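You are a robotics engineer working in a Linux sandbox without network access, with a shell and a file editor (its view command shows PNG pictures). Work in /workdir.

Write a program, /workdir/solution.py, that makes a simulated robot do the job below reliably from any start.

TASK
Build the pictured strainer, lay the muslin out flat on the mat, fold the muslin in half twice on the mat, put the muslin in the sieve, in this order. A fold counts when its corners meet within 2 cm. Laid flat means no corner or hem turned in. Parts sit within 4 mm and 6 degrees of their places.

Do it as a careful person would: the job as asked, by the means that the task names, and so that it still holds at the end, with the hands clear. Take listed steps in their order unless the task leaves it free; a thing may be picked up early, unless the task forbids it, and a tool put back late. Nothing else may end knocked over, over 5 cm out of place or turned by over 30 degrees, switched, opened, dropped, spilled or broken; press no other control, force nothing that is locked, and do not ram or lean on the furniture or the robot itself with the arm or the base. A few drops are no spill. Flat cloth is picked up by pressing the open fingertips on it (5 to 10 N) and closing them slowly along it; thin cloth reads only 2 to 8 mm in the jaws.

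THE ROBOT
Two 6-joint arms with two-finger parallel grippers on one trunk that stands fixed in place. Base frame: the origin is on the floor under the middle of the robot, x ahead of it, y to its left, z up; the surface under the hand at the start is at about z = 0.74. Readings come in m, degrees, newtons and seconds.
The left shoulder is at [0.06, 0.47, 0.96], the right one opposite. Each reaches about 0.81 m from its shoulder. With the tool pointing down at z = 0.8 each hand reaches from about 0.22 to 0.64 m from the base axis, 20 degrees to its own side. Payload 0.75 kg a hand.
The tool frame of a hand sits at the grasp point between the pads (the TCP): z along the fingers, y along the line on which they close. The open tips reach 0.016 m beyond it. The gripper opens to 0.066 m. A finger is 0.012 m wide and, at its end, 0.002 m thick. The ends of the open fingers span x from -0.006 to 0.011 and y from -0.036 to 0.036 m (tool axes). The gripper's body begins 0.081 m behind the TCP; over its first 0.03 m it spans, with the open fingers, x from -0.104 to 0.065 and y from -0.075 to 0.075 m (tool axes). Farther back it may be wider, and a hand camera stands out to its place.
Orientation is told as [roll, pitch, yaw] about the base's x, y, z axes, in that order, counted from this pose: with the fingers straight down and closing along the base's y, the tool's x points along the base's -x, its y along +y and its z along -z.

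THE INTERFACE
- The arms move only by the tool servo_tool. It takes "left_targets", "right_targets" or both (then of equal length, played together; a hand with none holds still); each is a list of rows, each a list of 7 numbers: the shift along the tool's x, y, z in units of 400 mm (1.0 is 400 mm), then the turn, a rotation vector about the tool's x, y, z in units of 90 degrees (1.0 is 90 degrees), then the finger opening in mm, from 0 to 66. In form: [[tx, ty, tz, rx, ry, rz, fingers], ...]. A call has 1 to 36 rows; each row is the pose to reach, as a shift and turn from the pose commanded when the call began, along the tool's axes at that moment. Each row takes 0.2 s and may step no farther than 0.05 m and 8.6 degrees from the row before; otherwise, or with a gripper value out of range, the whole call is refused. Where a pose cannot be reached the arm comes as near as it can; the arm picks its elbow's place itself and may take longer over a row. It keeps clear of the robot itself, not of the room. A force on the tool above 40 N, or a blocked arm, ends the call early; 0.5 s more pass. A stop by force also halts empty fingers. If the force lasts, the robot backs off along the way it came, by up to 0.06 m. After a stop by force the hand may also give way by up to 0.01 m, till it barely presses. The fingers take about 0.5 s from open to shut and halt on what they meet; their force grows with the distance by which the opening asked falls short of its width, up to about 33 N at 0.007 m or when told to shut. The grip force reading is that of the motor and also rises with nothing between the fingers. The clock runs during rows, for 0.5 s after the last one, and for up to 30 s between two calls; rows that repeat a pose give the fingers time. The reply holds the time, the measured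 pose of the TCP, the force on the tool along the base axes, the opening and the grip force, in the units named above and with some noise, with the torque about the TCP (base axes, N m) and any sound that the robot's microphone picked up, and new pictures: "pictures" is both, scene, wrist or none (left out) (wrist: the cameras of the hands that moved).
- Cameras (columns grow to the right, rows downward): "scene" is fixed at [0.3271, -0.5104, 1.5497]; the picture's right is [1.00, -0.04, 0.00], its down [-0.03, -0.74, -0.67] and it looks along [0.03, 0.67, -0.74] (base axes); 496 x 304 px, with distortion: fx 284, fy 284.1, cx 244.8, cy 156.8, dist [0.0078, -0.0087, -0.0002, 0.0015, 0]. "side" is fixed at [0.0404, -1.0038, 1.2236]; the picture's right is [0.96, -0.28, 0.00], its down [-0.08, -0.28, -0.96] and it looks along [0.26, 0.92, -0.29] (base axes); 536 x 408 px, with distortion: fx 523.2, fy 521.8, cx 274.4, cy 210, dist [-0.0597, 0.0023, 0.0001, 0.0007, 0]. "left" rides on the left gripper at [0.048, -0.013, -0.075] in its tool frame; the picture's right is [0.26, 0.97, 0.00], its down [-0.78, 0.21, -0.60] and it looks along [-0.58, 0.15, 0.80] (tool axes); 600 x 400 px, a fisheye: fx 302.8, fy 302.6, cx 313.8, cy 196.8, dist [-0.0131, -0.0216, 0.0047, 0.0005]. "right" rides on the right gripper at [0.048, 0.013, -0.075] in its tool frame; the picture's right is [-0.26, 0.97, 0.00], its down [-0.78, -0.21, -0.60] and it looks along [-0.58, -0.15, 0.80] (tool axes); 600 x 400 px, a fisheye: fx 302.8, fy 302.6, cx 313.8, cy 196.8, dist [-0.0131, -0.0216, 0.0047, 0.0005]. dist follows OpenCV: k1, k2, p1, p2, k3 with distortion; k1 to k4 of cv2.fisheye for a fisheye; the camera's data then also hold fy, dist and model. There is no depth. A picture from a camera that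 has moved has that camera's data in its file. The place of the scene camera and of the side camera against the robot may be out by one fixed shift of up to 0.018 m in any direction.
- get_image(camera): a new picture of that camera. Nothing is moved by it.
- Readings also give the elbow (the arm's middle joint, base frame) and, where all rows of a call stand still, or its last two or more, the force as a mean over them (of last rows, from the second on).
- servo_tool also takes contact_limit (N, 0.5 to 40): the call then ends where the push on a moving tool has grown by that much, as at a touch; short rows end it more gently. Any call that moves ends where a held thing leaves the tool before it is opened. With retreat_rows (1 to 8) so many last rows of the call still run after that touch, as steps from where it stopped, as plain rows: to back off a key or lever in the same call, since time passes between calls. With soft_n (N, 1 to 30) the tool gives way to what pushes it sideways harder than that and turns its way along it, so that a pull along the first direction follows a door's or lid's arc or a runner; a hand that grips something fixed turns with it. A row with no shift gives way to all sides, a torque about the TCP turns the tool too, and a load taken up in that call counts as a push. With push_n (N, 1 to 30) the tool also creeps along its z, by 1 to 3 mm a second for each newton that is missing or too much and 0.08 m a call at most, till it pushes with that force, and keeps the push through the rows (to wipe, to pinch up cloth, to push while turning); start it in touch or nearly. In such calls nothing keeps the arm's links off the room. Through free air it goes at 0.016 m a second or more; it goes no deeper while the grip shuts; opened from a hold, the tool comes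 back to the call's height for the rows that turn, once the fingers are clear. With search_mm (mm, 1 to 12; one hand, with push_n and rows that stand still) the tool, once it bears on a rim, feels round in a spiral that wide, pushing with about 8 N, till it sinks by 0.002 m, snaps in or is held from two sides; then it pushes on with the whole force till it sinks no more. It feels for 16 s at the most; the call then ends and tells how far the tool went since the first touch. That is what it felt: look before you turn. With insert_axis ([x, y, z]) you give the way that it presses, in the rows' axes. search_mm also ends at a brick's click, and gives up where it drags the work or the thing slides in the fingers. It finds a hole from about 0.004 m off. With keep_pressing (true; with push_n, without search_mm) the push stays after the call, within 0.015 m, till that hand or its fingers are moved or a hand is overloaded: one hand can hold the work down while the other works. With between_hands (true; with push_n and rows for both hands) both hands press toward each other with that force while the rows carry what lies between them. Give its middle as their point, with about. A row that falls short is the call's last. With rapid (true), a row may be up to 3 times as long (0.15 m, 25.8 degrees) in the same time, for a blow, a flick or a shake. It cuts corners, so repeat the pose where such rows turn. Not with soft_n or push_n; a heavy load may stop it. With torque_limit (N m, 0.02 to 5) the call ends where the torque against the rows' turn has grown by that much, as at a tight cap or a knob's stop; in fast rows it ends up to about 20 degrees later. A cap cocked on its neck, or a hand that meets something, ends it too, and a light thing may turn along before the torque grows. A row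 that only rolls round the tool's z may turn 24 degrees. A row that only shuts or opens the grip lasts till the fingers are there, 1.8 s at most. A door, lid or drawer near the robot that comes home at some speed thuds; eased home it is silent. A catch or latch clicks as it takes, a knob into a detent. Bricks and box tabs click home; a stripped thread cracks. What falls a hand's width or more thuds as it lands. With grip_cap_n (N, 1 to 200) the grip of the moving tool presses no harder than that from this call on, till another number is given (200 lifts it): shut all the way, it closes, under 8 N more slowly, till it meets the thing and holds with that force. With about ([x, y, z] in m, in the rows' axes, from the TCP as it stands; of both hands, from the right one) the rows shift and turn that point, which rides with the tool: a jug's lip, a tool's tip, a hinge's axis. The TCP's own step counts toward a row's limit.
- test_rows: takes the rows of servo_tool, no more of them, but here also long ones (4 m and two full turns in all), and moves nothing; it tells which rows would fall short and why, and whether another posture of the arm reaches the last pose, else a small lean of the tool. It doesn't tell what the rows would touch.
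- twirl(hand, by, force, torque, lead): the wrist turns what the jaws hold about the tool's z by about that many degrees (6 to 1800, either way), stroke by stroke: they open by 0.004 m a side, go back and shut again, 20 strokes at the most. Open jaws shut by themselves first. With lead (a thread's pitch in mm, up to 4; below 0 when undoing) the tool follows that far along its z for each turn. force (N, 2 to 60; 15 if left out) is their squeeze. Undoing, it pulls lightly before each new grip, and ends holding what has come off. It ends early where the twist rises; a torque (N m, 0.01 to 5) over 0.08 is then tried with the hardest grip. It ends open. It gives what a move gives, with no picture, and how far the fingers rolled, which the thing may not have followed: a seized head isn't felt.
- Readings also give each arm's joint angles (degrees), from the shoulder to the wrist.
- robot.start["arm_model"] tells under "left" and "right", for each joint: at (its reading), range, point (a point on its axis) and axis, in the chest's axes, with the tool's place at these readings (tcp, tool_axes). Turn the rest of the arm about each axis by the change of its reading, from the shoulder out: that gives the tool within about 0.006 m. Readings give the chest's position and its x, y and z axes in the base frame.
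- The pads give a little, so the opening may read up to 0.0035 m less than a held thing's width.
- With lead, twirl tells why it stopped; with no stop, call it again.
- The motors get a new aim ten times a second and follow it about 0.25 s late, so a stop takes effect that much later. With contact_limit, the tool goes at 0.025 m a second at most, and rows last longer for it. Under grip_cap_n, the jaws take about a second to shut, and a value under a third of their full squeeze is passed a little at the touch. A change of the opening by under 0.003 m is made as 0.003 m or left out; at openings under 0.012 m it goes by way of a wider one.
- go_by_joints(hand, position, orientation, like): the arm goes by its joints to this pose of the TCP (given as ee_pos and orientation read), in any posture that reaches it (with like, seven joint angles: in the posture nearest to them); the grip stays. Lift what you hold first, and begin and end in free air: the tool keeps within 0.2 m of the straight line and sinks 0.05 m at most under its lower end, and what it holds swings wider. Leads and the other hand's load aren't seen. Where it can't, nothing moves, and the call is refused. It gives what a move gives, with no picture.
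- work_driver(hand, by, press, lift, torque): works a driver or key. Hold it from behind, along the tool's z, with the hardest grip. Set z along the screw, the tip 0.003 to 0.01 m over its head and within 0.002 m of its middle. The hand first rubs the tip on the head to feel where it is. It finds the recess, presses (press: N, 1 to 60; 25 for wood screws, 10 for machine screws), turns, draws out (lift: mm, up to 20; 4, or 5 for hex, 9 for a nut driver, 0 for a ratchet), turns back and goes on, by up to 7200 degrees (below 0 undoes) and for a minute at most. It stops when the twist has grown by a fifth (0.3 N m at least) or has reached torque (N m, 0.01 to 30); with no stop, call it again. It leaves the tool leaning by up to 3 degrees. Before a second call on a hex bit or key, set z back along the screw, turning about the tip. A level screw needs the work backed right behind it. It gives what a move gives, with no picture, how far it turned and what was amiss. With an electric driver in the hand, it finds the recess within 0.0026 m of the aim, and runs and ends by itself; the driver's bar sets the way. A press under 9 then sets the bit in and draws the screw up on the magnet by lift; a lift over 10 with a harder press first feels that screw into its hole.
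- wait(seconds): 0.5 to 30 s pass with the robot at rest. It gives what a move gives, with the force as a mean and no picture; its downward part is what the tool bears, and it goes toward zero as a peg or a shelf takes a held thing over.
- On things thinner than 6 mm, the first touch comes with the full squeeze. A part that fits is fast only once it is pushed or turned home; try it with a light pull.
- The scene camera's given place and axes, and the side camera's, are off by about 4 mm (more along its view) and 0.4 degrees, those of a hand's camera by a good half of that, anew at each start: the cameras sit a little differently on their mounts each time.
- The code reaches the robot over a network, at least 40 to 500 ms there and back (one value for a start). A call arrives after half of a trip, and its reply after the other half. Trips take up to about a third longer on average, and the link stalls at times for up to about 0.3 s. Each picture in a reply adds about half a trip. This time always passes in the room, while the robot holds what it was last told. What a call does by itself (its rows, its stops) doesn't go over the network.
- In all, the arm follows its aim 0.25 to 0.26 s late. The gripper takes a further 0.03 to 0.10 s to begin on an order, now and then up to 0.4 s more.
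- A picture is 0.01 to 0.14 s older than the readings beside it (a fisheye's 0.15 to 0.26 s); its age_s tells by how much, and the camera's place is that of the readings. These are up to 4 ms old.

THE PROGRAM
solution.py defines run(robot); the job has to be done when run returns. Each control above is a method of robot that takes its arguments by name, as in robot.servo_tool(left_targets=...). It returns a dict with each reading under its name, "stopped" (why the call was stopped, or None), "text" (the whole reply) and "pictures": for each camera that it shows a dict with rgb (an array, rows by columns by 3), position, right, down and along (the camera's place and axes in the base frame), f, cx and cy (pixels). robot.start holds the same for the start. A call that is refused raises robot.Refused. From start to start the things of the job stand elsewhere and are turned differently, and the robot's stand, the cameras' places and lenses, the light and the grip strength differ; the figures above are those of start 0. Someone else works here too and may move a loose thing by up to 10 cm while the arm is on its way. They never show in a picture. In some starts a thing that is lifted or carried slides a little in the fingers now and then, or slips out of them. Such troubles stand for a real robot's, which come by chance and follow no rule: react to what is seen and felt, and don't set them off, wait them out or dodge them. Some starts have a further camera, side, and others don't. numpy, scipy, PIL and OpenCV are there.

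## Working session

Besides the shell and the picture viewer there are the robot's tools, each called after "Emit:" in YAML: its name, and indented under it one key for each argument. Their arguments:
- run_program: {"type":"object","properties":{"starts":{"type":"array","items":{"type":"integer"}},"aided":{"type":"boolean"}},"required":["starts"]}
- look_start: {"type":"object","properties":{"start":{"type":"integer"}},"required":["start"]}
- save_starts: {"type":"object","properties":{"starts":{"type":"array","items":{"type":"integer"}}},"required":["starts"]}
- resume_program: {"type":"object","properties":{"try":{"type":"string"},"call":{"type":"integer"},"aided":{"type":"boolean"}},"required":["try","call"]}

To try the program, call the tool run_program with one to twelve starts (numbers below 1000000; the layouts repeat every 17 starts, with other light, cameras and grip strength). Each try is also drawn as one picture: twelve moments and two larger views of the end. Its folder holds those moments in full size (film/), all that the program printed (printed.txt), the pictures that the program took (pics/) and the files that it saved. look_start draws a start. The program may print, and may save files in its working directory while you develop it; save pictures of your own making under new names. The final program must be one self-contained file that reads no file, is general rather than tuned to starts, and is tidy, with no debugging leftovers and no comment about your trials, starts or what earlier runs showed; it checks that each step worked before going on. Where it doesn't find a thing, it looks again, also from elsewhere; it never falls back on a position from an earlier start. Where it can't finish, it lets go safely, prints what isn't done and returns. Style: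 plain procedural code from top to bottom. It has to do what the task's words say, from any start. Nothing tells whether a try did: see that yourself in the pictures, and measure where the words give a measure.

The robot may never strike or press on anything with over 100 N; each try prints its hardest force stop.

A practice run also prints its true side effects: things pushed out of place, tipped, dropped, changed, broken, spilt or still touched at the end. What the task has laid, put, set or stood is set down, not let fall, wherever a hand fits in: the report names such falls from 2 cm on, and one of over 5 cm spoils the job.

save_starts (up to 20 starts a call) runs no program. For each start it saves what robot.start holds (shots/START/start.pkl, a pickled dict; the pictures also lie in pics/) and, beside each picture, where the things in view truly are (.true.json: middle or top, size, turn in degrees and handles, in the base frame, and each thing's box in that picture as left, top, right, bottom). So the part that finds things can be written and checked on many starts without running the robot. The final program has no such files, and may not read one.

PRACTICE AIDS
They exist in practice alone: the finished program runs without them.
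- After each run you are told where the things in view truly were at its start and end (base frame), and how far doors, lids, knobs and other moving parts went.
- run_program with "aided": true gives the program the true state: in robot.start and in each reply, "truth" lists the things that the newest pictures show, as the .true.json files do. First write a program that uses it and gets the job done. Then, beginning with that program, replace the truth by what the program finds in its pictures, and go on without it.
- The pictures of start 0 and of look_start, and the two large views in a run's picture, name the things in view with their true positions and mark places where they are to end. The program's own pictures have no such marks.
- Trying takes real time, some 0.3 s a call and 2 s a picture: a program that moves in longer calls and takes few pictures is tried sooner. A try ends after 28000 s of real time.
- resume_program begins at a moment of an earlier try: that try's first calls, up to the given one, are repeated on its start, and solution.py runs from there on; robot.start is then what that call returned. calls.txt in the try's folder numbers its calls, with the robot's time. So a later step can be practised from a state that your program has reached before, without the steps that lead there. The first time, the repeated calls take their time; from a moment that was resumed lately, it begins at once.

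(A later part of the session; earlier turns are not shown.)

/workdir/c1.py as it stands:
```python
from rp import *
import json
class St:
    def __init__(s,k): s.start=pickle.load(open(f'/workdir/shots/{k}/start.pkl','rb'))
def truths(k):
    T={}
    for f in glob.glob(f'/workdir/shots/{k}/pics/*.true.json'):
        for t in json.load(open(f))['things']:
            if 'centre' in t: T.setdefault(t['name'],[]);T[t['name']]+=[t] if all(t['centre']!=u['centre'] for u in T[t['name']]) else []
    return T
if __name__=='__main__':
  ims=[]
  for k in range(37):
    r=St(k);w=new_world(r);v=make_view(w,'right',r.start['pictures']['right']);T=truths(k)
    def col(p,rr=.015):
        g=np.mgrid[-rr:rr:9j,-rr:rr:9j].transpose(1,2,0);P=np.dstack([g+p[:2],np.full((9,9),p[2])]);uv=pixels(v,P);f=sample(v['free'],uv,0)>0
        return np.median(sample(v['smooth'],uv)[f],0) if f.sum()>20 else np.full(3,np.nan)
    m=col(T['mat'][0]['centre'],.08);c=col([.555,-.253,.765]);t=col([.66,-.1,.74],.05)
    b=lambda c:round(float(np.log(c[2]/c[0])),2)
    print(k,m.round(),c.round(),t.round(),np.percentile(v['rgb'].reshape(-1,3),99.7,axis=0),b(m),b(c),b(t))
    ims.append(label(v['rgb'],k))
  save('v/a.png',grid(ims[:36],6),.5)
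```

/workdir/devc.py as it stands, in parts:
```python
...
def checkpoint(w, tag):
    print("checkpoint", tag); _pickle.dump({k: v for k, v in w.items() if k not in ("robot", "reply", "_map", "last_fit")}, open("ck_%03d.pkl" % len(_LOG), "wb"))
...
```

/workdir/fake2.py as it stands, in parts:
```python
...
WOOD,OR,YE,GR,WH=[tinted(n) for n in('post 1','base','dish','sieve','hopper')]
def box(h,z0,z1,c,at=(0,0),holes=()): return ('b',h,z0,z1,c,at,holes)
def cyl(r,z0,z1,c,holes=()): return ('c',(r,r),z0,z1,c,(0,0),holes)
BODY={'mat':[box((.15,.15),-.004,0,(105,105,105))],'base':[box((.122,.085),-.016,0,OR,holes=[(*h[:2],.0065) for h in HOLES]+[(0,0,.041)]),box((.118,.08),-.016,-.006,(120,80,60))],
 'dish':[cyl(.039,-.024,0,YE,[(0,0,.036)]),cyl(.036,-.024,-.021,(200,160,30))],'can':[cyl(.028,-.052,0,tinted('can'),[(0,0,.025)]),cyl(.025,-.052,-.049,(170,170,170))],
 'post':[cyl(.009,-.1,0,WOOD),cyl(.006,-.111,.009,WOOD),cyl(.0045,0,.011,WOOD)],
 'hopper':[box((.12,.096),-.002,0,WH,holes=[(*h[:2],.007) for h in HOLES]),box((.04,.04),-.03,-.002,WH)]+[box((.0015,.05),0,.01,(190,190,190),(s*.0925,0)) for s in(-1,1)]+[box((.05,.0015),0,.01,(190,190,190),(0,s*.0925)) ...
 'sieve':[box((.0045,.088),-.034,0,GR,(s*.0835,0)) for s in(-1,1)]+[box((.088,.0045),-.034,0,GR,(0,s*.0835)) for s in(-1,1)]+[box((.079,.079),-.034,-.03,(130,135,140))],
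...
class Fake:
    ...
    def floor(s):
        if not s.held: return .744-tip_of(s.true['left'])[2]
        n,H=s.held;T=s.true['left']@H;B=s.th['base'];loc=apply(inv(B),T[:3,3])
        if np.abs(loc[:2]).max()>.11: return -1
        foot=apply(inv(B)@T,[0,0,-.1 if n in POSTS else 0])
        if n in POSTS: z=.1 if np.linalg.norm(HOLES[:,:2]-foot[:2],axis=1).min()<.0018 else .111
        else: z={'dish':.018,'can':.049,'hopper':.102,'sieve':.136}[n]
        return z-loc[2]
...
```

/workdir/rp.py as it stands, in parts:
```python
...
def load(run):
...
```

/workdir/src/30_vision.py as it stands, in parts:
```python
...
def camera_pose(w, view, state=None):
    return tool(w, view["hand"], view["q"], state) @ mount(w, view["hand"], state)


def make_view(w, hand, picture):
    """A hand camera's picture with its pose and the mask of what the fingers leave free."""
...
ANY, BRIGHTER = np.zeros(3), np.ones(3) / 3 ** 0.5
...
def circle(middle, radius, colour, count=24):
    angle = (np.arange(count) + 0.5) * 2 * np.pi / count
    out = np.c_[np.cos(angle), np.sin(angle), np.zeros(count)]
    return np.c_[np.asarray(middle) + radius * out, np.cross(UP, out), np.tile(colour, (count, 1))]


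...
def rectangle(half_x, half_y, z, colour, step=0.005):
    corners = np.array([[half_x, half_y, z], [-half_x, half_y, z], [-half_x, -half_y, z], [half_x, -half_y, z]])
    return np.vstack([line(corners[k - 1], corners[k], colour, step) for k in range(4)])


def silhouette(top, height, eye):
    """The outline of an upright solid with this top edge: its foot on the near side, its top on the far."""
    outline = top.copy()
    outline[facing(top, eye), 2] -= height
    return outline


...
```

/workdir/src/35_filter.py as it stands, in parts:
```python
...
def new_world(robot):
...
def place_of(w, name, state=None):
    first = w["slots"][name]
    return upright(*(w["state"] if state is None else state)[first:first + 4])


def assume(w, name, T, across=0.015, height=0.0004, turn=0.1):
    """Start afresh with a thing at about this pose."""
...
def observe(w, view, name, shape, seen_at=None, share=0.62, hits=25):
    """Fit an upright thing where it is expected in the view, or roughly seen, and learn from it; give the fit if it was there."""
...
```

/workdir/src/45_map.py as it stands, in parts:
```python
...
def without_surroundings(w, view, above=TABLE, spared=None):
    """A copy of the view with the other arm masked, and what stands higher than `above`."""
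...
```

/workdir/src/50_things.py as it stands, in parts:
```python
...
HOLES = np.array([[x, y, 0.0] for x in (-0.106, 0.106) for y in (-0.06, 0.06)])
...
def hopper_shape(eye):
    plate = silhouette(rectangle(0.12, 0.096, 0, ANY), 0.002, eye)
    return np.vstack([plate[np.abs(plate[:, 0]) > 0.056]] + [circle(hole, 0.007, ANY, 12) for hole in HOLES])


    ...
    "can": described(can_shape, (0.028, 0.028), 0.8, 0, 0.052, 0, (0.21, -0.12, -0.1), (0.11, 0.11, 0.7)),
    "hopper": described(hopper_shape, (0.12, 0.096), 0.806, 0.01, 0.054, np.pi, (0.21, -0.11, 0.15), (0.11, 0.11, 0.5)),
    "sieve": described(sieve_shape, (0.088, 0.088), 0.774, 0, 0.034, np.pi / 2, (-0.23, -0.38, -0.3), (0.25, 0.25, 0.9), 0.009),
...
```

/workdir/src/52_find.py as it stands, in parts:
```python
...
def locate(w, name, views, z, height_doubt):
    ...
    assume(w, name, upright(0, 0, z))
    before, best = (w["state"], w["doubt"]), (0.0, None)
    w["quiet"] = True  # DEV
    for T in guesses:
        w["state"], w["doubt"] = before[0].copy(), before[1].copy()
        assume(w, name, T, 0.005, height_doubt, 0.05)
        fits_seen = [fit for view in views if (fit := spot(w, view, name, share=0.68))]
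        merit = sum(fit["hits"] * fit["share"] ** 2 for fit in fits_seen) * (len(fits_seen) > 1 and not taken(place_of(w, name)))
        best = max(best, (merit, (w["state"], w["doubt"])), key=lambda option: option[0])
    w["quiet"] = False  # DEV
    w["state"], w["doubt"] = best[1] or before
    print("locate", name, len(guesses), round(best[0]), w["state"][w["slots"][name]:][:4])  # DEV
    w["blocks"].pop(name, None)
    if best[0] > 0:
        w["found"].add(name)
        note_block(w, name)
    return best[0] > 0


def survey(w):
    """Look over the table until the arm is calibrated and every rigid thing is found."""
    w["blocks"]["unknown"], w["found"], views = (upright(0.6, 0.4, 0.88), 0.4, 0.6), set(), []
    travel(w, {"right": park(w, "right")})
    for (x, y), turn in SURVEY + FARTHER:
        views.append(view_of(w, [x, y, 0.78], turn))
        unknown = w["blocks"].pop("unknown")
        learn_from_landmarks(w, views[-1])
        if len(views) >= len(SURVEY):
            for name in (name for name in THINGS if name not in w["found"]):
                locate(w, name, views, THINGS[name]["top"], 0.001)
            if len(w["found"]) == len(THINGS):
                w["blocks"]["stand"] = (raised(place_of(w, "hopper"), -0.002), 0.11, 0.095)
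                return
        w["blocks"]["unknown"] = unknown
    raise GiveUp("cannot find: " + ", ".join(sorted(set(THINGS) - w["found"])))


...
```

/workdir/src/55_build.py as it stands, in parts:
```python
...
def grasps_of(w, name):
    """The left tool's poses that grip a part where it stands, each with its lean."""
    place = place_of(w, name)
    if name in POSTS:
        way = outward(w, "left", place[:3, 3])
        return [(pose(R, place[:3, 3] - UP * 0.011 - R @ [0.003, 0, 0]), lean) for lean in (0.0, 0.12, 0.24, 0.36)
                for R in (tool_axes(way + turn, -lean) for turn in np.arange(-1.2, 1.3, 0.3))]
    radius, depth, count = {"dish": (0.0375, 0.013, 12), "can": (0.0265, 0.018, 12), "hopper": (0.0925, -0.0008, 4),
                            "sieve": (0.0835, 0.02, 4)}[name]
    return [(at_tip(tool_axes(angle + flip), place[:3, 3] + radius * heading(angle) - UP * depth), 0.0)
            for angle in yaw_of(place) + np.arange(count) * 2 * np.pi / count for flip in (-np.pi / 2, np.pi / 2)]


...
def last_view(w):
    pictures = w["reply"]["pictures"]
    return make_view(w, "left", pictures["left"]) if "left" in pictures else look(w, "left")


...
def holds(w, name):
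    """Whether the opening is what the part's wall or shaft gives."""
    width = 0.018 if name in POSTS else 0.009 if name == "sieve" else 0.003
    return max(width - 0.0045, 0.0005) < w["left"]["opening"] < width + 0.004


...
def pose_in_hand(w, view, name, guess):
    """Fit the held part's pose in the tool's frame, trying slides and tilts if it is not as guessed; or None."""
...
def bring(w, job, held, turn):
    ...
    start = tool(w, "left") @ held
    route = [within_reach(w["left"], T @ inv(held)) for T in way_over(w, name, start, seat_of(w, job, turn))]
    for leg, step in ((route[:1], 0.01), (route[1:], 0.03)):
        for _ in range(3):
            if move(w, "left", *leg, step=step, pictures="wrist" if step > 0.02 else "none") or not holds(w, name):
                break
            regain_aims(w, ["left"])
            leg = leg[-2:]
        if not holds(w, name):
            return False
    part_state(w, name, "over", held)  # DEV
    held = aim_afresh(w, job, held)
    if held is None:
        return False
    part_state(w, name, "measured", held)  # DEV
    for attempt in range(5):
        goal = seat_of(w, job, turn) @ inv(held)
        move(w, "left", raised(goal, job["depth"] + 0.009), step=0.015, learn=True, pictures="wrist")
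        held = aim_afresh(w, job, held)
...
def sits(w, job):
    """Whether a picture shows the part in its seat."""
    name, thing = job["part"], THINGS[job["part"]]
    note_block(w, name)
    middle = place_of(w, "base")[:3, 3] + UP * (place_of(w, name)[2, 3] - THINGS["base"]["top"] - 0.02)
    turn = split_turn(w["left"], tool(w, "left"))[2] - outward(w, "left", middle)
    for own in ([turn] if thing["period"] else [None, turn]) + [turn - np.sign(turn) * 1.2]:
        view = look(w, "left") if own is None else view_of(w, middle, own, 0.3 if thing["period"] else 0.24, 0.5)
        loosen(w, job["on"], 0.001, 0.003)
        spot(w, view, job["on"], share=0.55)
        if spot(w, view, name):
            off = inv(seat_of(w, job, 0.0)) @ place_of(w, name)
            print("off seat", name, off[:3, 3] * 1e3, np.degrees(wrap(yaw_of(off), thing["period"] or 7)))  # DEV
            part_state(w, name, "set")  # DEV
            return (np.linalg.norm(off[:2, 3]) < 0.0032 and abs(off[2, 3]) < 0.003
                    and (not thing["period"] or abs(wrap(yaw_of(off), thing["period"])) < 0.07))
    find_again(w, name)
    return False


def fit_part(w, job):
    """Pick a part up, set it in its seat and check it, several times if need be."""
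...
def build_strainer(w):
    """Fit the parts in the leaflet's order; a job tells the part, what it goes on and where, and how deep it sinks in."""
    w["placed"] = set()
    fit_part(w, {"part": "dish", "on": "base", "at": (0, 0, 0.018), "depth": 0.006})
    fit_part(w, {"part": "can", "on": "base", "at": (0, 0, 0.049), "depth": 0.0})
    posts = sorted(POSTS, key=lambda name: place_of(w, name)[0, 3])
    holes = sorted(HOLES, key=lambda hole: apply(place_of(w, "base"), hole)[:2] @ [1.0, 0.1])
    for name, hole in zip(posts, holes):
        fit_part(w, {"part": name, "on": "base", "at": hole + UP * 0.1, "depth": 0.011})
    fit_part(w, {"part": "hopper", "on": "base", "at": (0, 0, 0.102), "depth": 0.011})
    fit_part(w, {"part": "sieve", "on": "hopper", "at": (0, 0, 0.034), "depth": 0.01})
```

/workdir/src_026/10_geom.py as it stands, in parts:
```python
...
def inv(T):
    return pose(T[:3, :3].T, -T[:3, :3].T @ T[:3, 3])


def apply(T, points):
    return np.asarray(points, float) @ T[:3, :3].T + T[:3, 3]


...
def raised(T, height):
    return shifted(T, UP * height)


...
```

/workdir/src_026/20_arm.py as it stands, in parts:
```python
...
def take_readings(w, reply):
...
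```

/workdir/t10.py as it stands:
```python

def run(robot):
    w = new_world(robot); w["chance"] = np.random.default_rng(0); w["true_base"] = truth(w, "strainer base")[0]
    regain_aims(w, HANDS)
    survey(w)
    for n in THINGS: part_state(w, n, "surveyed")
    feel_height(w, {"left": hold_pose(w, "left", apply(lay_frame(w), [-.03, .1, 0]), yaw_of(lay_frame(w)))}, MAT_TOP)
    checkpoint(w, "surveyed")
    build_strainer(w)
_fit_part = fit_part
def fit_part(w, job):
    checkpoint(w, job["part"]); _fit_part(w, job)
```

View /workdir/start0/pics/000_scene.png

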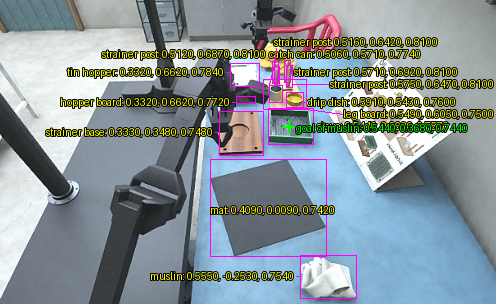

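```bash
cd /workdir && cat rp.py a1.py; ls runs/027; python3 a1.py 027 'true hopper' 2
```

```text
"""load the library and logged runs offline"""
import glob, pickle, os, sys
exec(''.join(open(f).read() for f in sorted(glob.glob('/workdir/src/[1-8]*.py'))))
np.set_printoptions(precision=4,suppress=True,linewidth=190)
def load(run):
    if not os.path.isdir(run): run=glob.glob(f'/workdir/runs/{run}*')[0]
    s,L=pickle.load(open(run+'/log.pkl','rb'))
    files={c:sorted(glob.glob(f'{run}/pics/*_{c}.png')) for c in('left','right','scene','side')}
    need={c:sum(c in r.get('pictures',{}) for r in [s]+[l[2] for l in L]) for c in files}
    files={c:f[len(f)-need[c]:] for c,f in files.items()}
    for r in [s]+[l[2] for l in L]:
        for c,p in r.get('pictures',{}).items():
            p['file']=files[c].pop(0);p['rgb']=cv2.imread(p['file'])[...,::-1].copy()
    return s,L
class Replay:
    class Refused(Exception): pass
    class End(BaseException): pass
    def __init__(s,run,upto=None): s.start,s.L=load(run);s.k=0;s.upto=upto or len(s.L)
    def __getattr__(s,name):
        def call(**k):
            if s.k>=s.upto: raise s.End('end')
            n,kk,r=s.L[s.k]
            if n!=name: raise s.End(f'diverged at {s.k}: {name} vs {n}')
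            s.k+=1
            if 'refused' in r: raise s.Refused(r['refused'])
            return r
        return call
def mmdeg(v): return np.r_[v[:3]*1e3,np.degrees(v[3:])].round(2)
def save(name,img,scale=1):
    if scale!=1: img=cv2.resize(img,None,fx=scale,fy=scale,interpolation=cv2.INTER_CUBIC if scale>1 else cv2.INTER_AREA)
    cv2.imwrite(name,img[...,::-1] if img.ndim==3 else img)
def grid(ims,cols):
    h=max(i.shape[0] for i in ims);w=max(i.shape[1] for i in ims)
    M=np.zeros((h*((len(ims)+cols-1)//cols),w*cols,3),np.uint8)
    for k,i in enumerate(ims): M[k//cols*h:k//cols*h+i.shape[0],k%cols*w:k%cols*w+i.shape[1]]=i if i.ndim==3 else i[...,None]
    return M
def draw(view,T,E,im=None,col=(255,0,0),sc=1):
    im=cv2.resize(view['rgb'],None,fx=sc,fy=sc,interpolation=cv2.INTER_CUBIC) if im is None else im
    for u in project(view,apply(T,E[:,:3])): cv2.circle(im,tuple(int(round((v+.5)*sc-.5)) for v in u),1 if sc>1.5 else 0,col,-1)
    return im
def label(im,t):
    im=im.copy();cv2.putText(im,str(t),(4,18),0,.6,(255,0,0),2);return im
import sys,glob,re
run=sys.argv[1];pat=sys.argv[2];n=int(sys.argv[3]) if len(sys.argv)>3 else 999
for d in sorted(glob.glob(f'runs/{run}_start*'),key=lambda d:int(d.split('start')[1])):
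    k=0
    for l in open(d+'/log.txt'):
        if re.search(pat,l) and k<n:
            k+=1;l=re.sub(r'base \[0\.[^]]*\] [-0-9.]*$','',l.rstrip());l=re.sub(r'np\.float64','',l);print(d.split('start')[1],re.sub(r'\s+',' ',l)[:200])
0 [ 10 42.0] true hopper surveyed in base [-314. 4.5 28. ] yaw 0.0 tilt 0 believed [-313.1 7.6 29.8] tilt 0.0 
1 [ 10 41.6] true hopper surveyed in base [-307.7 13.1 28. ] yaw 0.035 tilt 0 believed [-309.1 11.8 29.3] tilt 0.0 
2 [ 10 42.0] true hopper surveyed in base [-294.9 28.6 28. ] yaw 0.0 tilt 0 believed [-296. 29.6 30. ] tilt 0.0 
3 [ 12 87.0] true hopper surveyed in base [-312.2 -60.7 28. ] yaw 0.175 tilt 0 believed [-314. -59.3 29.2] tilt 0.0 
4 [ 11 74.4] true hopper surveyed in base [-318.3 40.6 28. ] yaw -0.052 tilt 0 believed [-318.8 40.9 30.1] tilt 0.0 
5 [ 10 43.3] true hopper surveyed in base [-270.3 -13.3 28. ] yaw -0.017 tilt 0 believed [-272.4 -12.7 29.8] tilt 0.0 
6 [ 12 89.8] true hopper surveyed in base [-281.5 8.2 28. ] yaw 0.035 tilt 0 believed [-281.9 7.8 28.7] tilt 0.0 
7 [ 10 41.7] true hopper surveyed in base [-294.6 -16.6 28. ] yaw 0.14 tilt 0 believed [-295. -12.4 30. ] tilt 0.0 
8 [ 11 78.6] true hopper surveyed in base [-284.6 -38. 28. ] yaw 0.052 tilt 0 believed [-285.5 -38.2 29.7] tilt 0.0 
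9 [ 10 40.9] true hopper surveyed in base [-273.8 -14.8 28. ] yaw 0.209 tilt 0 believed [-275.6 -14.3 29.3] tilt 0.0 ls: cannot access 'runs/027': No such file or directory
```

```bash
cd /workdir && cat > h1.py <<'EOF'
from rp import *
import builtins
print0=builtins.print
def print(*a): pass
def views_of(run,n=10):
    s,L=load(run)
    class R: start=s
    w=new_world(R); out=[]
    for name,k,r in L[:n+2]:
        if 'refused' in r: continue
        if 'left_ee_pos' in r: take_readings(w,r)
        if 'left' in r.get('pictures',{}): out.append(make_view(w,'left',r['pictures']['left']))
    return w,out
for st in (0,1,2,5,7,9):
    run=glob.glob(f'runs/027_start{st}')[0]
    ck=pickle.load(open(sorted(glob.glob(run+'/ck_*.pkl'))[0],'rb'))
    w,vs=views_of(run,8)
    res=[]
    for thick in (.002,.003,.004):
        def shape(eye):
            plate = silhouette(rectangle(0.12, 0.096, 0, ANY), thick, eye)
            return np.vstack([plate[np.abs(plate[:, 0]) > 0.056]] + [circle(hole, 0.007, ANY, 12) for hole in HOLES])
        w.update(state=ck['state'].copy(),doubt=ck['doubt'].copy(),slots=ck['slots'],blocks=ck['blocks'])
        T=place_of(w,'hopper'); assume(w,'hopper',T,.003,.004,.02); hits=0
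        for v in vs:
            v['camera']=camera_pose(w,v)
            f=observe(w,without_surroundings(w,v,.82,'hopper'),'hopper',shape,hits=50)
            if f: hits+=f['hits']
        res.append((thick,round(place_of(w,'hopper')[2,3],4),hits))
    print0(st,res)
EOF
python3 h1.py
```

```text
observe hopper left True 101 0.89 0.1 [0.3314 0.6581 0.8088 1.5724]
observe hopper left True 166 0.99 0.9 [0.3311 0.6581 0.8079 1.5717]
observe hopper left True 112 1.0 2.7 [0.3312 0.6581 0.8083 1.5721]
observe hopper left True 72 0.95 1.9 [0.3311 0.658  0.8082 1.5724]
observe hopper left False 26 0.67 -1 [0.3311 0.658  0.8082 1.5724]
observe hopper left False 27 0.73 -1 [0.3311 0.658  0.8082 1.5724]
observe hopper left False 0 0.0 -1 [0.3311 0.658  0.8082 1.5724]
observe hopper left True 100 0.88 0.1 [0.3313 0.6585 0.8084 1.5722]
observe hopper left True 166 0.99 0.6 [0.3312 0.6584 0.8078 1.5716]
observe hopper left True 112 1.0 2.8 [0.3312 0.6583 0.8082 1.5719]
observe hopper left True 72 0.95 3.0 [0.3311 0.6582 0.8081 1.5722]
observe hopper left False 25 0.64 -1 [0.3311 0.6582 0.8081 1.5722]
observe hopper left False 27 0.75 -1 [0.3311 0.6582 0.8081 1.5722]
observe hopper left False 0 0.0 -1 [0.3311 0.6582 0.8081 1.5722]
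observe hopper left True 100 0.88 0.2 [0.3312 0.6591 0.808  1.5716]
observe hopper left True 166 0.99 0.9 [0.3312 0.6587 0.8078 1.5714]
observe hopper left True 112 1.0 3.3 [0.3313 0.6586 0.8082 1.5715]
observe hopper left True 72 0.94 4.1 [0.3311 0.6585 0.8081 1.5719]
observe hopper left False 22 0.56 -1 [0.3311 0.6585 0.8081 1.5719]
observe hopper left False 27 0.77 -1 [0.3311 0.6585 0.8081 1.5719]
observe hopper left False 0 0.0 -1 [0.3311 0.6585 0.8081 1.5719]
0 [(0.002, np.float64(0.8082), 451), (0.003, np.float64(0.8081), 450), (0.004, np.float64(0.8081), 450)]
observe hopper left True 121 0.99 0.0 [0.3401 0.66   0.807  1.6562]
observe hopper left True 162 0.99 0.4 [0.3398 0.6599 0.8072 1.6572]
observe hopper left True 116 0.99 0.5 [0.3398 0.6598 0.8073 1.657 ]
observe hopper left True 76 0.99 0.6 [0.3397 0.6598 0.8072 1.657 ]
observe hopper left False 44 1.0 -1 [0.3397 0.6598 0.8072 1.657 ]
observe hopper left False 34 0.85 -1 [0.3397 0.6598 0.8072 1.657 ]
observe hopper left False 0 0.0 -1 [0.3397 0.6598 0.8072 1.657 ]
observe hopper left True 117 0.95 0.1 [0.34   0.6604 0.8067 1.6555]
observe hopper left True 162 0.99 1.0 [0.3399 0.6602 0.8071 1.6569]
observe hopper left True 116 0.99 1.1 [0.3399 0.66   0.8072 1.6567]
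observe hopper left True 75 0.97 0.9 [0.3397 0.66   0.8072 1.6567]
observe hopper left False 43 0.98 -1 [0.3397 0.66   0.8072 1.6567]
observe hopper left False 32 0.82 -1 [0.3397 0.66   0.8072 1.6567]
observe hopper left False 0 0.0 -1 [0.3397 0.66   0.8072 1.6567]
observe hopper left True 114 0.93 0.2 [0.34   0.6609 0.8064 1.6547]
observe hopper left True 163 1.0 2.4 [0.3399 0.6605 0.8071 1.6566]
observe hopper left True 116 0.99 1.9 [0.3399 0.6602 0.8072 1.6563]
observe hopper left True 75 0.97 1.5 [0.3398 0.6602 0.8071 1.6565]
observe hopper left False 37 0.82 -1 [0.3398 0.6602 0.8071 1.6565]
observe hopper left False 28 0.72 -1 [0.3398 0.6602 0.8071 1.6565]
observe hopper left False 0 0.0 -1 [0.3398 0.6602 0.8071 1.6565]
1 [(0.002, np.float64(0.8072), 475), (0.003, np.float64(0.8072), 470), (0.004, np.float64(0.8071), 468)]
observe hopper left True 122 0.97 0.1 [0.3424 0.6926 0.8074 1.5083]
observe hopper left True 158 1.0 1.2 [0.3422 0.6926 0.8083 1.5094]
observe hopper left True 111 0.97 0.7 [0.3422 0.6925 0.8083 1.5088]
observe hopper left True 89 0.97 1.7 [0.3422 0.6924 0.8082 1.5092]
observe hopper left False 18 0.6 -1 [0.3422 0.6924 0.8082 1.5092]
observe hopper left False 13 0.93 -1 [0.3422 0.6924 0.8082 1.5092]
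observe hopper left False 0 0.0 -1 [0.3422 0.6924 0.8082 1.5092]
observe hopper left True 120 0.95 0.2 [0.3424 0.6933 0.807  1.5074]
observe hopper left True 158 1.0 2.5 [0.3423 0.693  0.8082 1.5092]
observe hopper left True 111 0.97 1.4 [0.3423 0.6928 0.8083 1.5085]
observe hopper left True 89 0.98 2.1 [0.3423 0.6927 0.8082 1.5089]
observe hopper left False 15 0.5 -1 [0.3423 0.6927 0.8082 1.5089]
observe hopper left False 13 0.93 -1 [0.3423 0.6927 0.8082 1.5089]
observe hopper left False 0 0.0 -1 [0.3423 0.6927 0.8082 1.5089]
observe hopper left True 117 0.92 0.4 [0.3424 0.694  0.8065 1.5065]
observe hopper left True 158 1.0 5.4 [0.3424 0.6934 0.8082 1.5089]
observe hopper left True 111 0.97 2.6 [0.3424 0.6931 0.8082 1.5081]
observe hopper left True 88 0.97 2.7 [0.3424 0.6929 0.8081 1.5085]
observe hopper left False 15 0.5 -1 [0.3424 0.6929 0.8081 1.5085]
observe hopper left False 13 0.93 -1 [0.3424 0.6929 0.8081 1.5085]
observe hopper left False 0 0.0 -1 [0.3424 0.6929 0.8081 1.5085]
2 [(0.002, np.float64(0.8082), 480), (0.003, np.float64(0.8082), 478), (0.004, np.float64(0.8081), 474)]
observe hopper left True 131 0.97 0.6 [0.3246 0.6484 0.809  1.5552]
observe hopper left True 159 0.94 6.6 [0.3241 0.649  0.8081 1.5531]
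observe hopper left True 114 0.93 1.3 [0.324  0.6492 0.8081 1.5534]
observe hopper left True 52 0.63 2.5 [0.3238 0.6492 0.8082 1.5535]
observe hopper left False 37 0.88 -1 [0.3238 0.6492 0.8082 1.5535]
observe hopper left False 37 0.84 -1 [0.3238 0.6492 0.8082 1.5535]
observe hopper left False 0 0.0 -1 [0.3238 0.6492 0.8082 1.5535]
observe hopper left True 126 0.93 0.4 [0.3245 0.6489 0.8087 1.5543]
observe hopper left True 161 0.95 3.9 [0.3242 0.6494 0.8081 1.5527]
observe hopper left True 113 0.92 0.9 [0.324  0.6495 0.808  1.553 ]
observe hopper left True 63 0.75 4.0 [0.3238 0.6494 0.8082 1.5532]
observe hopper left False 35 0.83 -1 [0.3238 0.6494 0.8082 1.5532]
observe hopper left False 36 0.82 -1 [0.3238 0.6494 0.8082 1.5532]
observe hopper left False 0 0.0 -1 [0.3238 0.6494 0.8082 1.5532]
observe hopper left True 124 0.92 0.2 [0.3245 0.6493 0.8084 1.5534]
observe hopper left True 161 0.95 1.8 [0.3242 0.6497 0.808  1.5523]
observe hopper left True 114 0.93 0.6 [0.324  0.6498 0.808  1.5525]
observe hopper left True 64 0.76 5.4 [0.3238 0.6496 0.8081 1.5528]
observe hopper left False 33 0.79 -1 [0.3238 0.6496 0.8081 1.5528]
observe hopper left False 31 0.7 -1 [0.3238 0.6496 0.8081 1.5528]
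observe hopper left False 0 0.0 -1 [0.3238 0.6496 0.8081 1.5528]
5 [(0.002, np.float64(0.8082), 456), (0.003, np.float64(0.8082), 463), (0.004, np.float64(0.8081), 463)]
observe hopper left True 78 0.65 0.3 [0.3016 0.6903 0.8096 1.6283]
observe hopper left True 150 0.91 2.8 [0.301  0.6907 0.8084 1.6279]
observe hopper left True 121 0.95 0.6 [0.3011 0.6909 0.8085 1.6281]
observe hopper left True 71 0.88 0.5 [0.3011 0.6908 0.8084 1.6277]
observe hopper left False 21 0.51 -1 [0.3011 0.6908 0.8084 1.6277]
observe hopper left False 15 0.79 -1 [0.3011 0.6908 0.8084 1.6277]
observe hopper left False 0 0.0 -1 [0.3011 0.6908 0.8084 1.6277]
observe hopper left True 80 0.67 0.1 [0.3016 0.6909 0.8092 1.6271]
observe hopper left True 150 0.91 1.2 [0.3011 0.6911 0.8084 1.6274]
observe hopper left True 118 0.92 0.2 [0.3012 0.6911 0.8085 1.6275]
observe hopper left True 71 0.88 0.7 [0.3011 0.691  0.8084 1.6272]
observe hopper left False 18 0.44 -1 [0.3011 0.691  0.8084 1.6272]
observe hopper left False 15 0.79 -1 [0.3011 0.691  0.8084 1.6272]
observe hopper left False 0 0.0 -1 [0.3011 0.691  0.8084 1.6272]
observe hopper left True 80 0.67 0.1 [0.3015 0.6916 0.8087 1.6254]
observe hopper left True 150 0.91 0.7 [0.3011 0.6915 0.8084 1.6267]
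observe hopper left True 117 0.91 0.1 [0.3012 0.6914 0.8084 1.6267]
observe hopper left True 68 0.83 1.0 [0.3011 0.6913 0.8084 1.6265]
observe hopper left False 16 0.39 -1 [0.3011 0.6913 0.8084 1.6265]
observe hopper left False 15 0.79 -1 [0.3011 0.6913 0.8084 1.6265]
observe hopper left False 0 0.0 -1 [0.3011 0.6913 0.8084 1.6265]
7 [(0.002, np.float64(0.8084), 420), (0.003, np.float64(0.8084), 419), (0.004, np.float64(0.8084), 415)]
observe hopper left True 128 0.97 0.1 [0.3287 0.6433 0.8069 1.7508]
observe hopper left True 168 1.0 1.7 [0.3287 0.6437 0.8076 1.751 ]
observe hopper left True 120 0.95 0.2 [0.3287 0.6437 0.8076 1.7511]
observe hopper left True 66 0.97 0.2 [0.3287 0.6437 0.8076 1.7511]
observe hopper left False 48 0.94 -1 [0.3287 0.6437 0.8076 1.7511]
observe hopper left False 41 0.93 -1 [0.3287 0.6437 0.8076 1.7511]
observe hopper left False 0 0.0 -1 [0.3287 0.6437 0.8076 1.7511]
observe hopper left True 125 0.95 0.1 [0.3286 0.6438 0.8066 1.7501]
observe hopper left True 168 1.0 1.5 [0.3287 0.6441 0.8075 1.7506]
observe hopper left True 121 0.96 0.6 [0.3287 0.6439 0.8076 1.7507]
observe hopper left True 66 0.97 0.3 [0.3287 0.6439 0.8075 1.7507]
observe hopper left False 48 0.94 -1 [0.3287 0.6439 0.8075 1.7507]
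observe hopper left False 39 0.89 -1 [0.3287 0.6439 0.8075 1.7507]
observe hopper left False 0 0.0 -1 [0.3287 0.6439 0.8075 1.7507]
observe hopper left True 123 0.93 0.1 [0.3285 0.6442 0.8063 1.7493]
observe hopper left True 168 1.0 2.0 [0.3287 0.6444 0.8074 1.7502]
observe hopper left True 121 0.96 1.3 [0.3287 0.6442 0.8075 1.7503]
observe hopper left True 67 0.99 0.6 [0.3287 0.6441 0.8075 1.7503]
observe hopper left False 42 0.81 -1 [0.3287 0.6441 0.8075 1.7503]
observe hopper left False 33 0.75 -1 [0.3287 0.6441 0.8075 1.7503]
observe hopper left False 0 0.0 -1 [0.3287 0.6441 0.8075 1.7503]
9 [(0.002, np.float64(0.8076), 482), (0.003, np.float64(0.8075), 480), (0.004, np.float64(0.8075), 479)]
```

```bash
cd /workdir && python3 - <<'EOF'
import re
def sub(f,a,b,n=1):
    s=open(f).read(); assert s.count(a)>=1,(f,a); open(f,'w').write(s.replace(a,b) if n==0 else s.replace(a,b,n))
sub('src/50_things.py','(0.12, 0.096), 0.806, 0.01, 0.054,','(0.12, 0.096), 0.808, 0.008, 0.056,')
sub('src/50_things.py','rectangle(0.12, 0.096, 0, ANY), 0.002, eye','rectangle(0.12, 0.096, 0, ANY), 0.003, eye')
sub('src/52_find.py','(raised(place_of(w, "hopper"), -0.002), 0.11, 0.095)','(raised(place_of(w, "hopper"), -0.004), 0.11, 0.095)')
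sub('src/52_find.py','''        best = max(best, (merit, (w["state"], w["doubt"])), key=lambda option: option[0])
''','''        best = max(best, (merit, (w["state"], w["doubt"])), key=lambda option: option[0])
        if merit > 0 and sum(fit["share"] > 0.85 for fit in fits_seen) > 2:
            break
''')
sub('src/55_build.py','"dish": (0.0375, 0.013, 12)','"dish": (0.0375, 0.008, 12)')
sub('src/55_build.py','max(width - 0.0045, 0.0005)','max(width - 0.0045, 0.0002)')
sub('src/55_build.py','"at": (0, 0, 0.018), "depth": 0.006','"at": (0, 0, 0.012), "depth": 0.012')
sub('src/55_build.py','''    fit_part(w, {"part": "can", "on": "base", "at": (0, 0, 0.049), "depth": 0.0})''','''    dish = apply(inv(place_of(w, "base")), place_of(w, "dish")[:3, 3])
    fit_part(w, {"part": "can", "on": "base", "at": (dish[0] / 2, dish[1] / 2, 0.043), "depth": 0.0})''')
sub('src/55_build.py','"at": (0, 0, 0.102), "depth": 0.011','"at": (0, 0, 0.104), "depth": 0.011')
sub('src/55_build.py','"at": (0, 0, 0.034), "depth": 0.01}','"at": (0, 0, 0.034), "depth": 0.008}')
sub('fake2.py',"{'dish':.018,'can':.049,'hopper':.102,'sieve':.136}","{'dish':.012,'can':.043,'hopper':.104,'sieve':.138}")
sub('fake2.py',"box((.118,.08),-.016,-.006,","box((.118,.08),-.016,-.012,")
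sub('fake2.py',"box((.12,.096),-.002,0,WH","box((.12,.096),-.004,0,WH")
sub('fake2.py',"0,.01,(190","0,.008,(190",0)
EOF
python3 a1.py 027 'opening|gripped|in hand' 6 | head -60; python3 - <<'EOF'
import pickle,glob
s,L=pickle.load(open(glob.glob('/workdir/runs/027_start0')[0]+'/log.pkl','rb'))
print([ (round(r['left_opening']*1e3,2), r['left_grasp_force']) for n,k,r in L if 'left_opening' in r and r['left_opening']<.004])
EOF
```

```text
0 [ 20 94.5] gripped 0.0013 32.6
0 [ 22 101.2] in hand dish 38 0.83 [ 0. 0. 0. -0.0873 0. 0. ] [ 3.6 -0.3 -0.1 -1.6 0.9 -2.3] 0.0013
0 [ 23 103.9] in hand dish 40 0.87 [0. 0. 0. 0.0873 0. 0. ] [-0.1 -0.2 -1.7 1.1 -0.7 -0.2] 0.0013
0 [ 32 121.5] gripped 0.0008 33.2
0 [ 34 125.8] in hand dish 38 0.76 [ 0. 0. 0.012 0. -0.2269 0. ] [-1.7 1.1 4.1 3.1 0.2 -1.1] 0.0008
0 [ 35 128.2] in hand dish 36 0.72 [ 0. 0. 0.012 0. -0.2269 0. ] [ 0.3 0.1 -1.5 -1.1 -0.5 -0.2] 0.0008
1 [ 21 95.5] gripped 0.0022 31.5
1 [ 23 102.3] in hand dish 44 0.96 [0. 0. 0. 0. 0. 0.] [ 0.1 -0.6 -1. 0. 0.1 -0.1] 0.0022
1 [ 24 104.8] in hand dish 45 0.96 [0. 0. 0. 0. 0. 0.] [ 0.1 -0.2 -0.5 0.3 0. -0.1] 0.0022
1 [ 37 128.3] gripped 0.0022 30.7
1 [ 39 132.6] in hand dish 46 0.96 [0. 0. 0. 0. 0. 0.] [ 0. -0.6 -0.7 0.2 0.3 -0.1] 0.0022
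1 [ 40 134.5] in hand dish 46 0.96 [0. 0. 0. 0. 0. 0.] [ 0. -0.2 -0.6 0.4 -0. -0. ] 0.0022
2 [ 20 93.3] gripped 0.0021 23.0
2 [ 22 100.0] in hand dish 45 0.96 [0. 0. 0. 0. 0. 0.] [ 1.2 -0.6 -0.7 -0.5 0.4 -0.9] 0.0021
2 [ 23 102.4] in hand dish 43 0.93 [0. 0. 0. 0. 0. 0.] [ 0.1 -0.3 -0.7 0.2 0.1 -0.1] 0.002
2 [ 34 121.8] gripped 0.0012 23.1
2 [ 36 125.9] in hand dish 43 0.9 [0. 0. 0. 0. 0. 0.] [ 2.7 -0. -0.3 -1.2 0.2 -1.7] 0.0012
2 [ 37 127.8] in hand dish 42 0.88 [0. 0. 0. 0. 0. 0.] [ 0. -0.2 -0.4 0.2 0. -0.1] 0.0012
3 [ 22 117.3] gripped 0.0022 32.7
3 [ 24 123.6] in hand dish 32 0.62 [ 0. 0. 0.012 0. -0.2269 0. ] [-0.4 1. 1.2 0.1 0.5 -0.2] 0.0022
3 [ 25 126.5] in hand dish 34 0.65 [ 0. 0. 0.012 0. -0.2269 0. ] [ 0.2 0.4 -2.7 -1.6 0.6 0.2] 0.0022
3 [ 37 147.6] gripped 0.002 33.1
3 [ 39 151.8] in hand dish 35 0.67 [ 0. 0. 0.012 0. -0.2269 0. ] [-1.2 1.2 0.5 -0. 0.4 -0.6] 0.002
3 [ 40 154.0] in hand dish 34 0.65 [ 0. 0. 0.012 0. -0.2269 0. ] [ 0. 0.2 -0.5 -0.3 0.2 0. ] 0.002
4 [ 21 103.4] gripped 0.0022 33.2
4 [ 23 109.8] in hand dish 46 0.96 [0. 0. 0. 0. 0. 0.] [ 1.5 0.4 -1.6 0.3 0.6 -0.9] 0.0022
4 [ 24 112.2] in hand dish 47 0.98 [0. 0. 0. 0. 0. 0.] [ 0. -0.1 -0.4 0.2 -0.1 -0.1] 0.0022
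4 [ 34 128.6] gripped 0.0022 33.0
4 [ 36 132.8] in hand dish 46 0.92 [0. 0. 0. 0. 0. 0.] [ 1.5 -0.2 -0.5 -0.2 0. -1. ] 0.0022
4 [ 37 134.7] in hand dish 45 0.94 [0. 0. 0. 0. 0. 0.] [ 0. -0.2 -0.7 0.3 0. -0.1] 0.0022
5 [ 21 97.8] gripped 0.0013 33.0
5 [ 23 104.5] in hand dish 33 0.82 [0. 0. 0. 0.0873 0. 0. ] [-2.8 -1.2 -0.8 0.1 -0.9 1.6] 0.0013
5 [ 24 107.1] in hand dish 35 0.88 [0. 0. 0. 0. 0. 0.] [ 0.2 -0.2 -0.7 0.2 -0. -0.1] 0.0013
5 [ 35 127.0] gripped 0.0006 33.2
5 [ 37 131.3] in hand dish 39 0.95 [0. 0. 0. 0. 0. 0.] [-1.8 -0.8 -0.7 0.3 0. 1.1] 0.0006
5 [ 38 133.3] in hand dish 39 0.98 [0. 0. 0. 0. 0. 0.] [ 0.1 -0.2 -0.8 0.4 -0.2 -0. ] 0.0006
6 [ 23 123.9] gripped 0.0022 24.0
6 [ 25 131.0] in hand dish 39 0.89 [0. 0. 0. 0. 0. 0.] [ 0.5 0.3 -1.1 0.6 -0.1 -0.3] 0.0022
6 [ 26 134.0] in hand dish 40 0.91 [0. 0. 0. 0. 0. 0.] [ 0. -0.1 -0.1 0. 0. -0. ] 0.0022
6 [ 37 155.5] gripped 0.0025 24.5
6 [ 39 160.0] in hand dish 44 0.96 [0. 0. 0. 0. 0. 0.] [ 1.5 -0.1 -0.5 0.1 0.7 -1. ] 0.0025
6 [ 40 162.1] in hand dish 44 0.96 [0. 0. 0. 0. 0. 0.] [ 0. -0.1 -0.5 0.3 -0.2 -0. ] 0.0025
7 [ 20 92.8] gripped 0.0023 28.8
7 [ 22 99.3] in hand dish 41 0.89 [0. 0. 0. 0. 0. 0.] [ 0.8 -0.5 -1.3 -0.1 0.9 -0.6] 0.0023
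7 [ 23 101.9] in hand dish 34 0.74 [ 0. 0. 0.012 0. -0.2269 0. ] [ 0.1 -0.3 -0.7 0.3 0.2 -0.1] 0.0023
7 [ 33 120.7] gripped 0.0023 29.3
7 [ 35 124.9] in hand dish 42 0.78 [ 0. 0. 0.012 0. -0.2269 0. ] [ 0.4 0. -1.2 -0.8 0.1 -0.3] 0.0023
7 [ 36 127.3] in hand dish 46 0.85 [0. 0. 0. 0. 0. 0.] [0. 0.1 0.3 0.3 0.4 0. ] 0.0023
8 [ 20 106.3] gripped 0.0016 33.2
8 [ 22 113.1] in hand dish 40 0.85 [ 0. 0. 0. 0. -0.1047 0. ] [ 3.4 -0.8 -0.9 -0.5 0. -1.7] 0.0016
8 [ 23 115.8] in hand dish 39 0.81 [0. 0. 0. 0. 0. 0.] [ 0.1 -0.3 -0.7 0.5 0.8 -0.1] 0.0016
8 [ 35 138.1] gripped 0.0013 32.9
8 [ 37 142.5] in hand dish 43 0.83 [ 0. 0. 0. -0.0873 0. 0. ] [-1.7 0.7 -1.3 -0.4 0.1 -1. ] 0.0013
8 [ 38 144.5] in hand dish 42 0.81 [ 0. 0. 0. 0. -0.2269 0. ] [ 0.5 -0.1 -0.4 -0.4 -0.7 -0.8] 0.0013
9 [ 19 89.4] gripped 0.0021 32.8
9 [ 21 95.7] in hand dish 40 0.85 [0. 0. 0. 0. 0. 0.] [ 1.9 0.3 -1.2 -0.2 0.5 -1.2] 0.0021
9 [ 22 98.1] in hand dish 39 0.83 [0. 0. 0. 0. 0. 0.] [ 0.1 -0. -0.2 0.1 -0.2 -0. ] 0.0021
9 [ 34 118.2] gripped 0.0023 33.0
9 [ 36 122.2] in hand dish 39 0.74 [ 0. 0. 0.012 0. -0.2269 0. ] [0.3 0.7 1.3 1. 0.1 0.3] 0.0021
9 [ 37 124.4] in hand dish 43 0.83 [0. 0. 0. 0. 0. 0.] [ 0. 0.2 -1.2 -0.8 0.1 0. ] 0.0021
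[(0.0, 25.8), (0.0, 26.3), (0.0, 25.8), (0.0, 25.6), (0.0, 25.2), (1.3, 32.6), (1.3, 32.7), (1.3, 32.9), (1.3, 33.8), (1.3, 32.6), (1.3, 33.0), (1.3, 33.7), (0.8, 33.2), (0.8, 32.8), (0.8, 32.9), (0.8, 33.3), (0.8, 33.3), (0.8, 32.8), (0.8, 33.1), (0.6, 33.8), (0.6, 32.8), (0.6, 32.9), (0.6, 33.2), (0.6, 33.5), (0.6, 33.0), (0.6, 32.7), (0.6, 32.6), (0.6, 31.2), (0.6, 31.4), (0.6, 31.6), (0.6, 31.3), (0.6, 31.4), (0.6, 31.3), (0.6, 31.4), (0.6, 31.2), (0.6, 33.0), (0.6, 32.7), (0.6, 32.3), (0.6, 33.3), (0.6, 32.8), (0.6, 32.8), (0.6, 33.3), (0.6, 32.5), (0.6, 33.6)]
```

```bash
cd /workdir && python3 - <<'EOF'
def sub(f,a,b,n=1):
    s=open(f).read(); assert s.count(a)>=1,(f,a); open(f,'w').write(s.replace(a,b,n))
sub('src/55_build.py','''        if not holds(w, name):
            return False
    part_state''','''        if not holds(w, name) and pose_in_hand(w, last_view(w), name, held) is None:
            return False
    part_state''')
sub('t10.py','''    checkpoint(w, job["part"]); _fit_part(w, job)''','''    checkpoint(w, job["part"])
    try: _fit_part(w, job)
    except GiveUp as e: print("GIVEUP", e); w["gave"] = w.get("gave", 0) + 1; assert w["gave"] < 2''')
EOF
./mk t10.py && time python3 fake2.py 0 2>&1 | tail; grep -E "off seat|GIVEUP|PART" /tmp/fk/0/log.txt
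```

```text
start 0
wall 56 cpu 74 [115 274.3]   true sieve set in base [ -0.   -0.1 121. ] yaw -0.002 tilt 0 believed [  0.2  -0.1 121.1] tilt 0.0 base [0.333, 0.348, 0.748] -89.0
[ 18  56.0] PART dish -91.0 [  0.  -0. -30.] [-0.017  -0.0335  0.007 ]
[ 30  82.1] off seat dish [-0.005   0.0456  0.0997] -90.8583
[ 30  82.1] PART can -91.0 [  0.  -0. -60.] [-0.0219 -0.015  -0.003 ]
[ 43 109.3] off seat can [-0.0041 -0.0502 -0.385 ] -90.6744
[ 43 109.3] PART post 3 -91.0 [ 0. -0. 60.] [ 0.0015  0.0026 -0.011 ]
[ 55 139.2] off seat post 3 [-0.1896 -0.003   1.984 ] -90.6744
[ 55 139.2] PART post 1 -91.0 [ 0. -0. 20.] [ 0.0028  0.001  -0.011 ]
[ 67 165.7] off seat post 1 [-0.0335  0.0044  2.3365] -90.6702
[ 67 165.7] PART post 4 -91.0 [ 0. -0. 92.] [-0.0001  0.003  -0.011 ]
[ 79 193.8] off seat post 4 [-0.196  -0.1271  1.8107] -90.6401
[ 79 193.8] PART post 2 -91.0 [ 0. -0. 19.] [ 0.0028  0.001  -0.011 ]
[ 91 218.5] off seat post 2 [-0.1206  0.1039  1.2211] -90.6586
[ 91 218.5] PART hopper 0.0 [ 0. -0.  1.] [ 0.0925 -0.002   0.0158]
[103 247.5] off seat hopper [-0.0465  0.0715  0.0065] -0.0163
[103 247.5] PART sieve 0.0 [ 0. -0. -7.] [ 0.0835 -0.002  -0.005 ]
[115 274.3] off seat sieve [-0.0843 -0.0455  0.0845] -0.068
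real	0m56.103s
user	1m13.848s
sys	0m0.834s
```

```bash
cd /workdir && sed -i 's/abs(off\[2, 3\]) < 0.003$/abs(off[2, 3]) < 0.004/' src/55_build.py && grep -n "off\[2, 3\]" src/55_build.py && ./mk t10.py
```

```text
230:            return (np.linalg.norm(off[:2, 3]) < 0.0032 and abs(off[2, 3]) < 0.004
```

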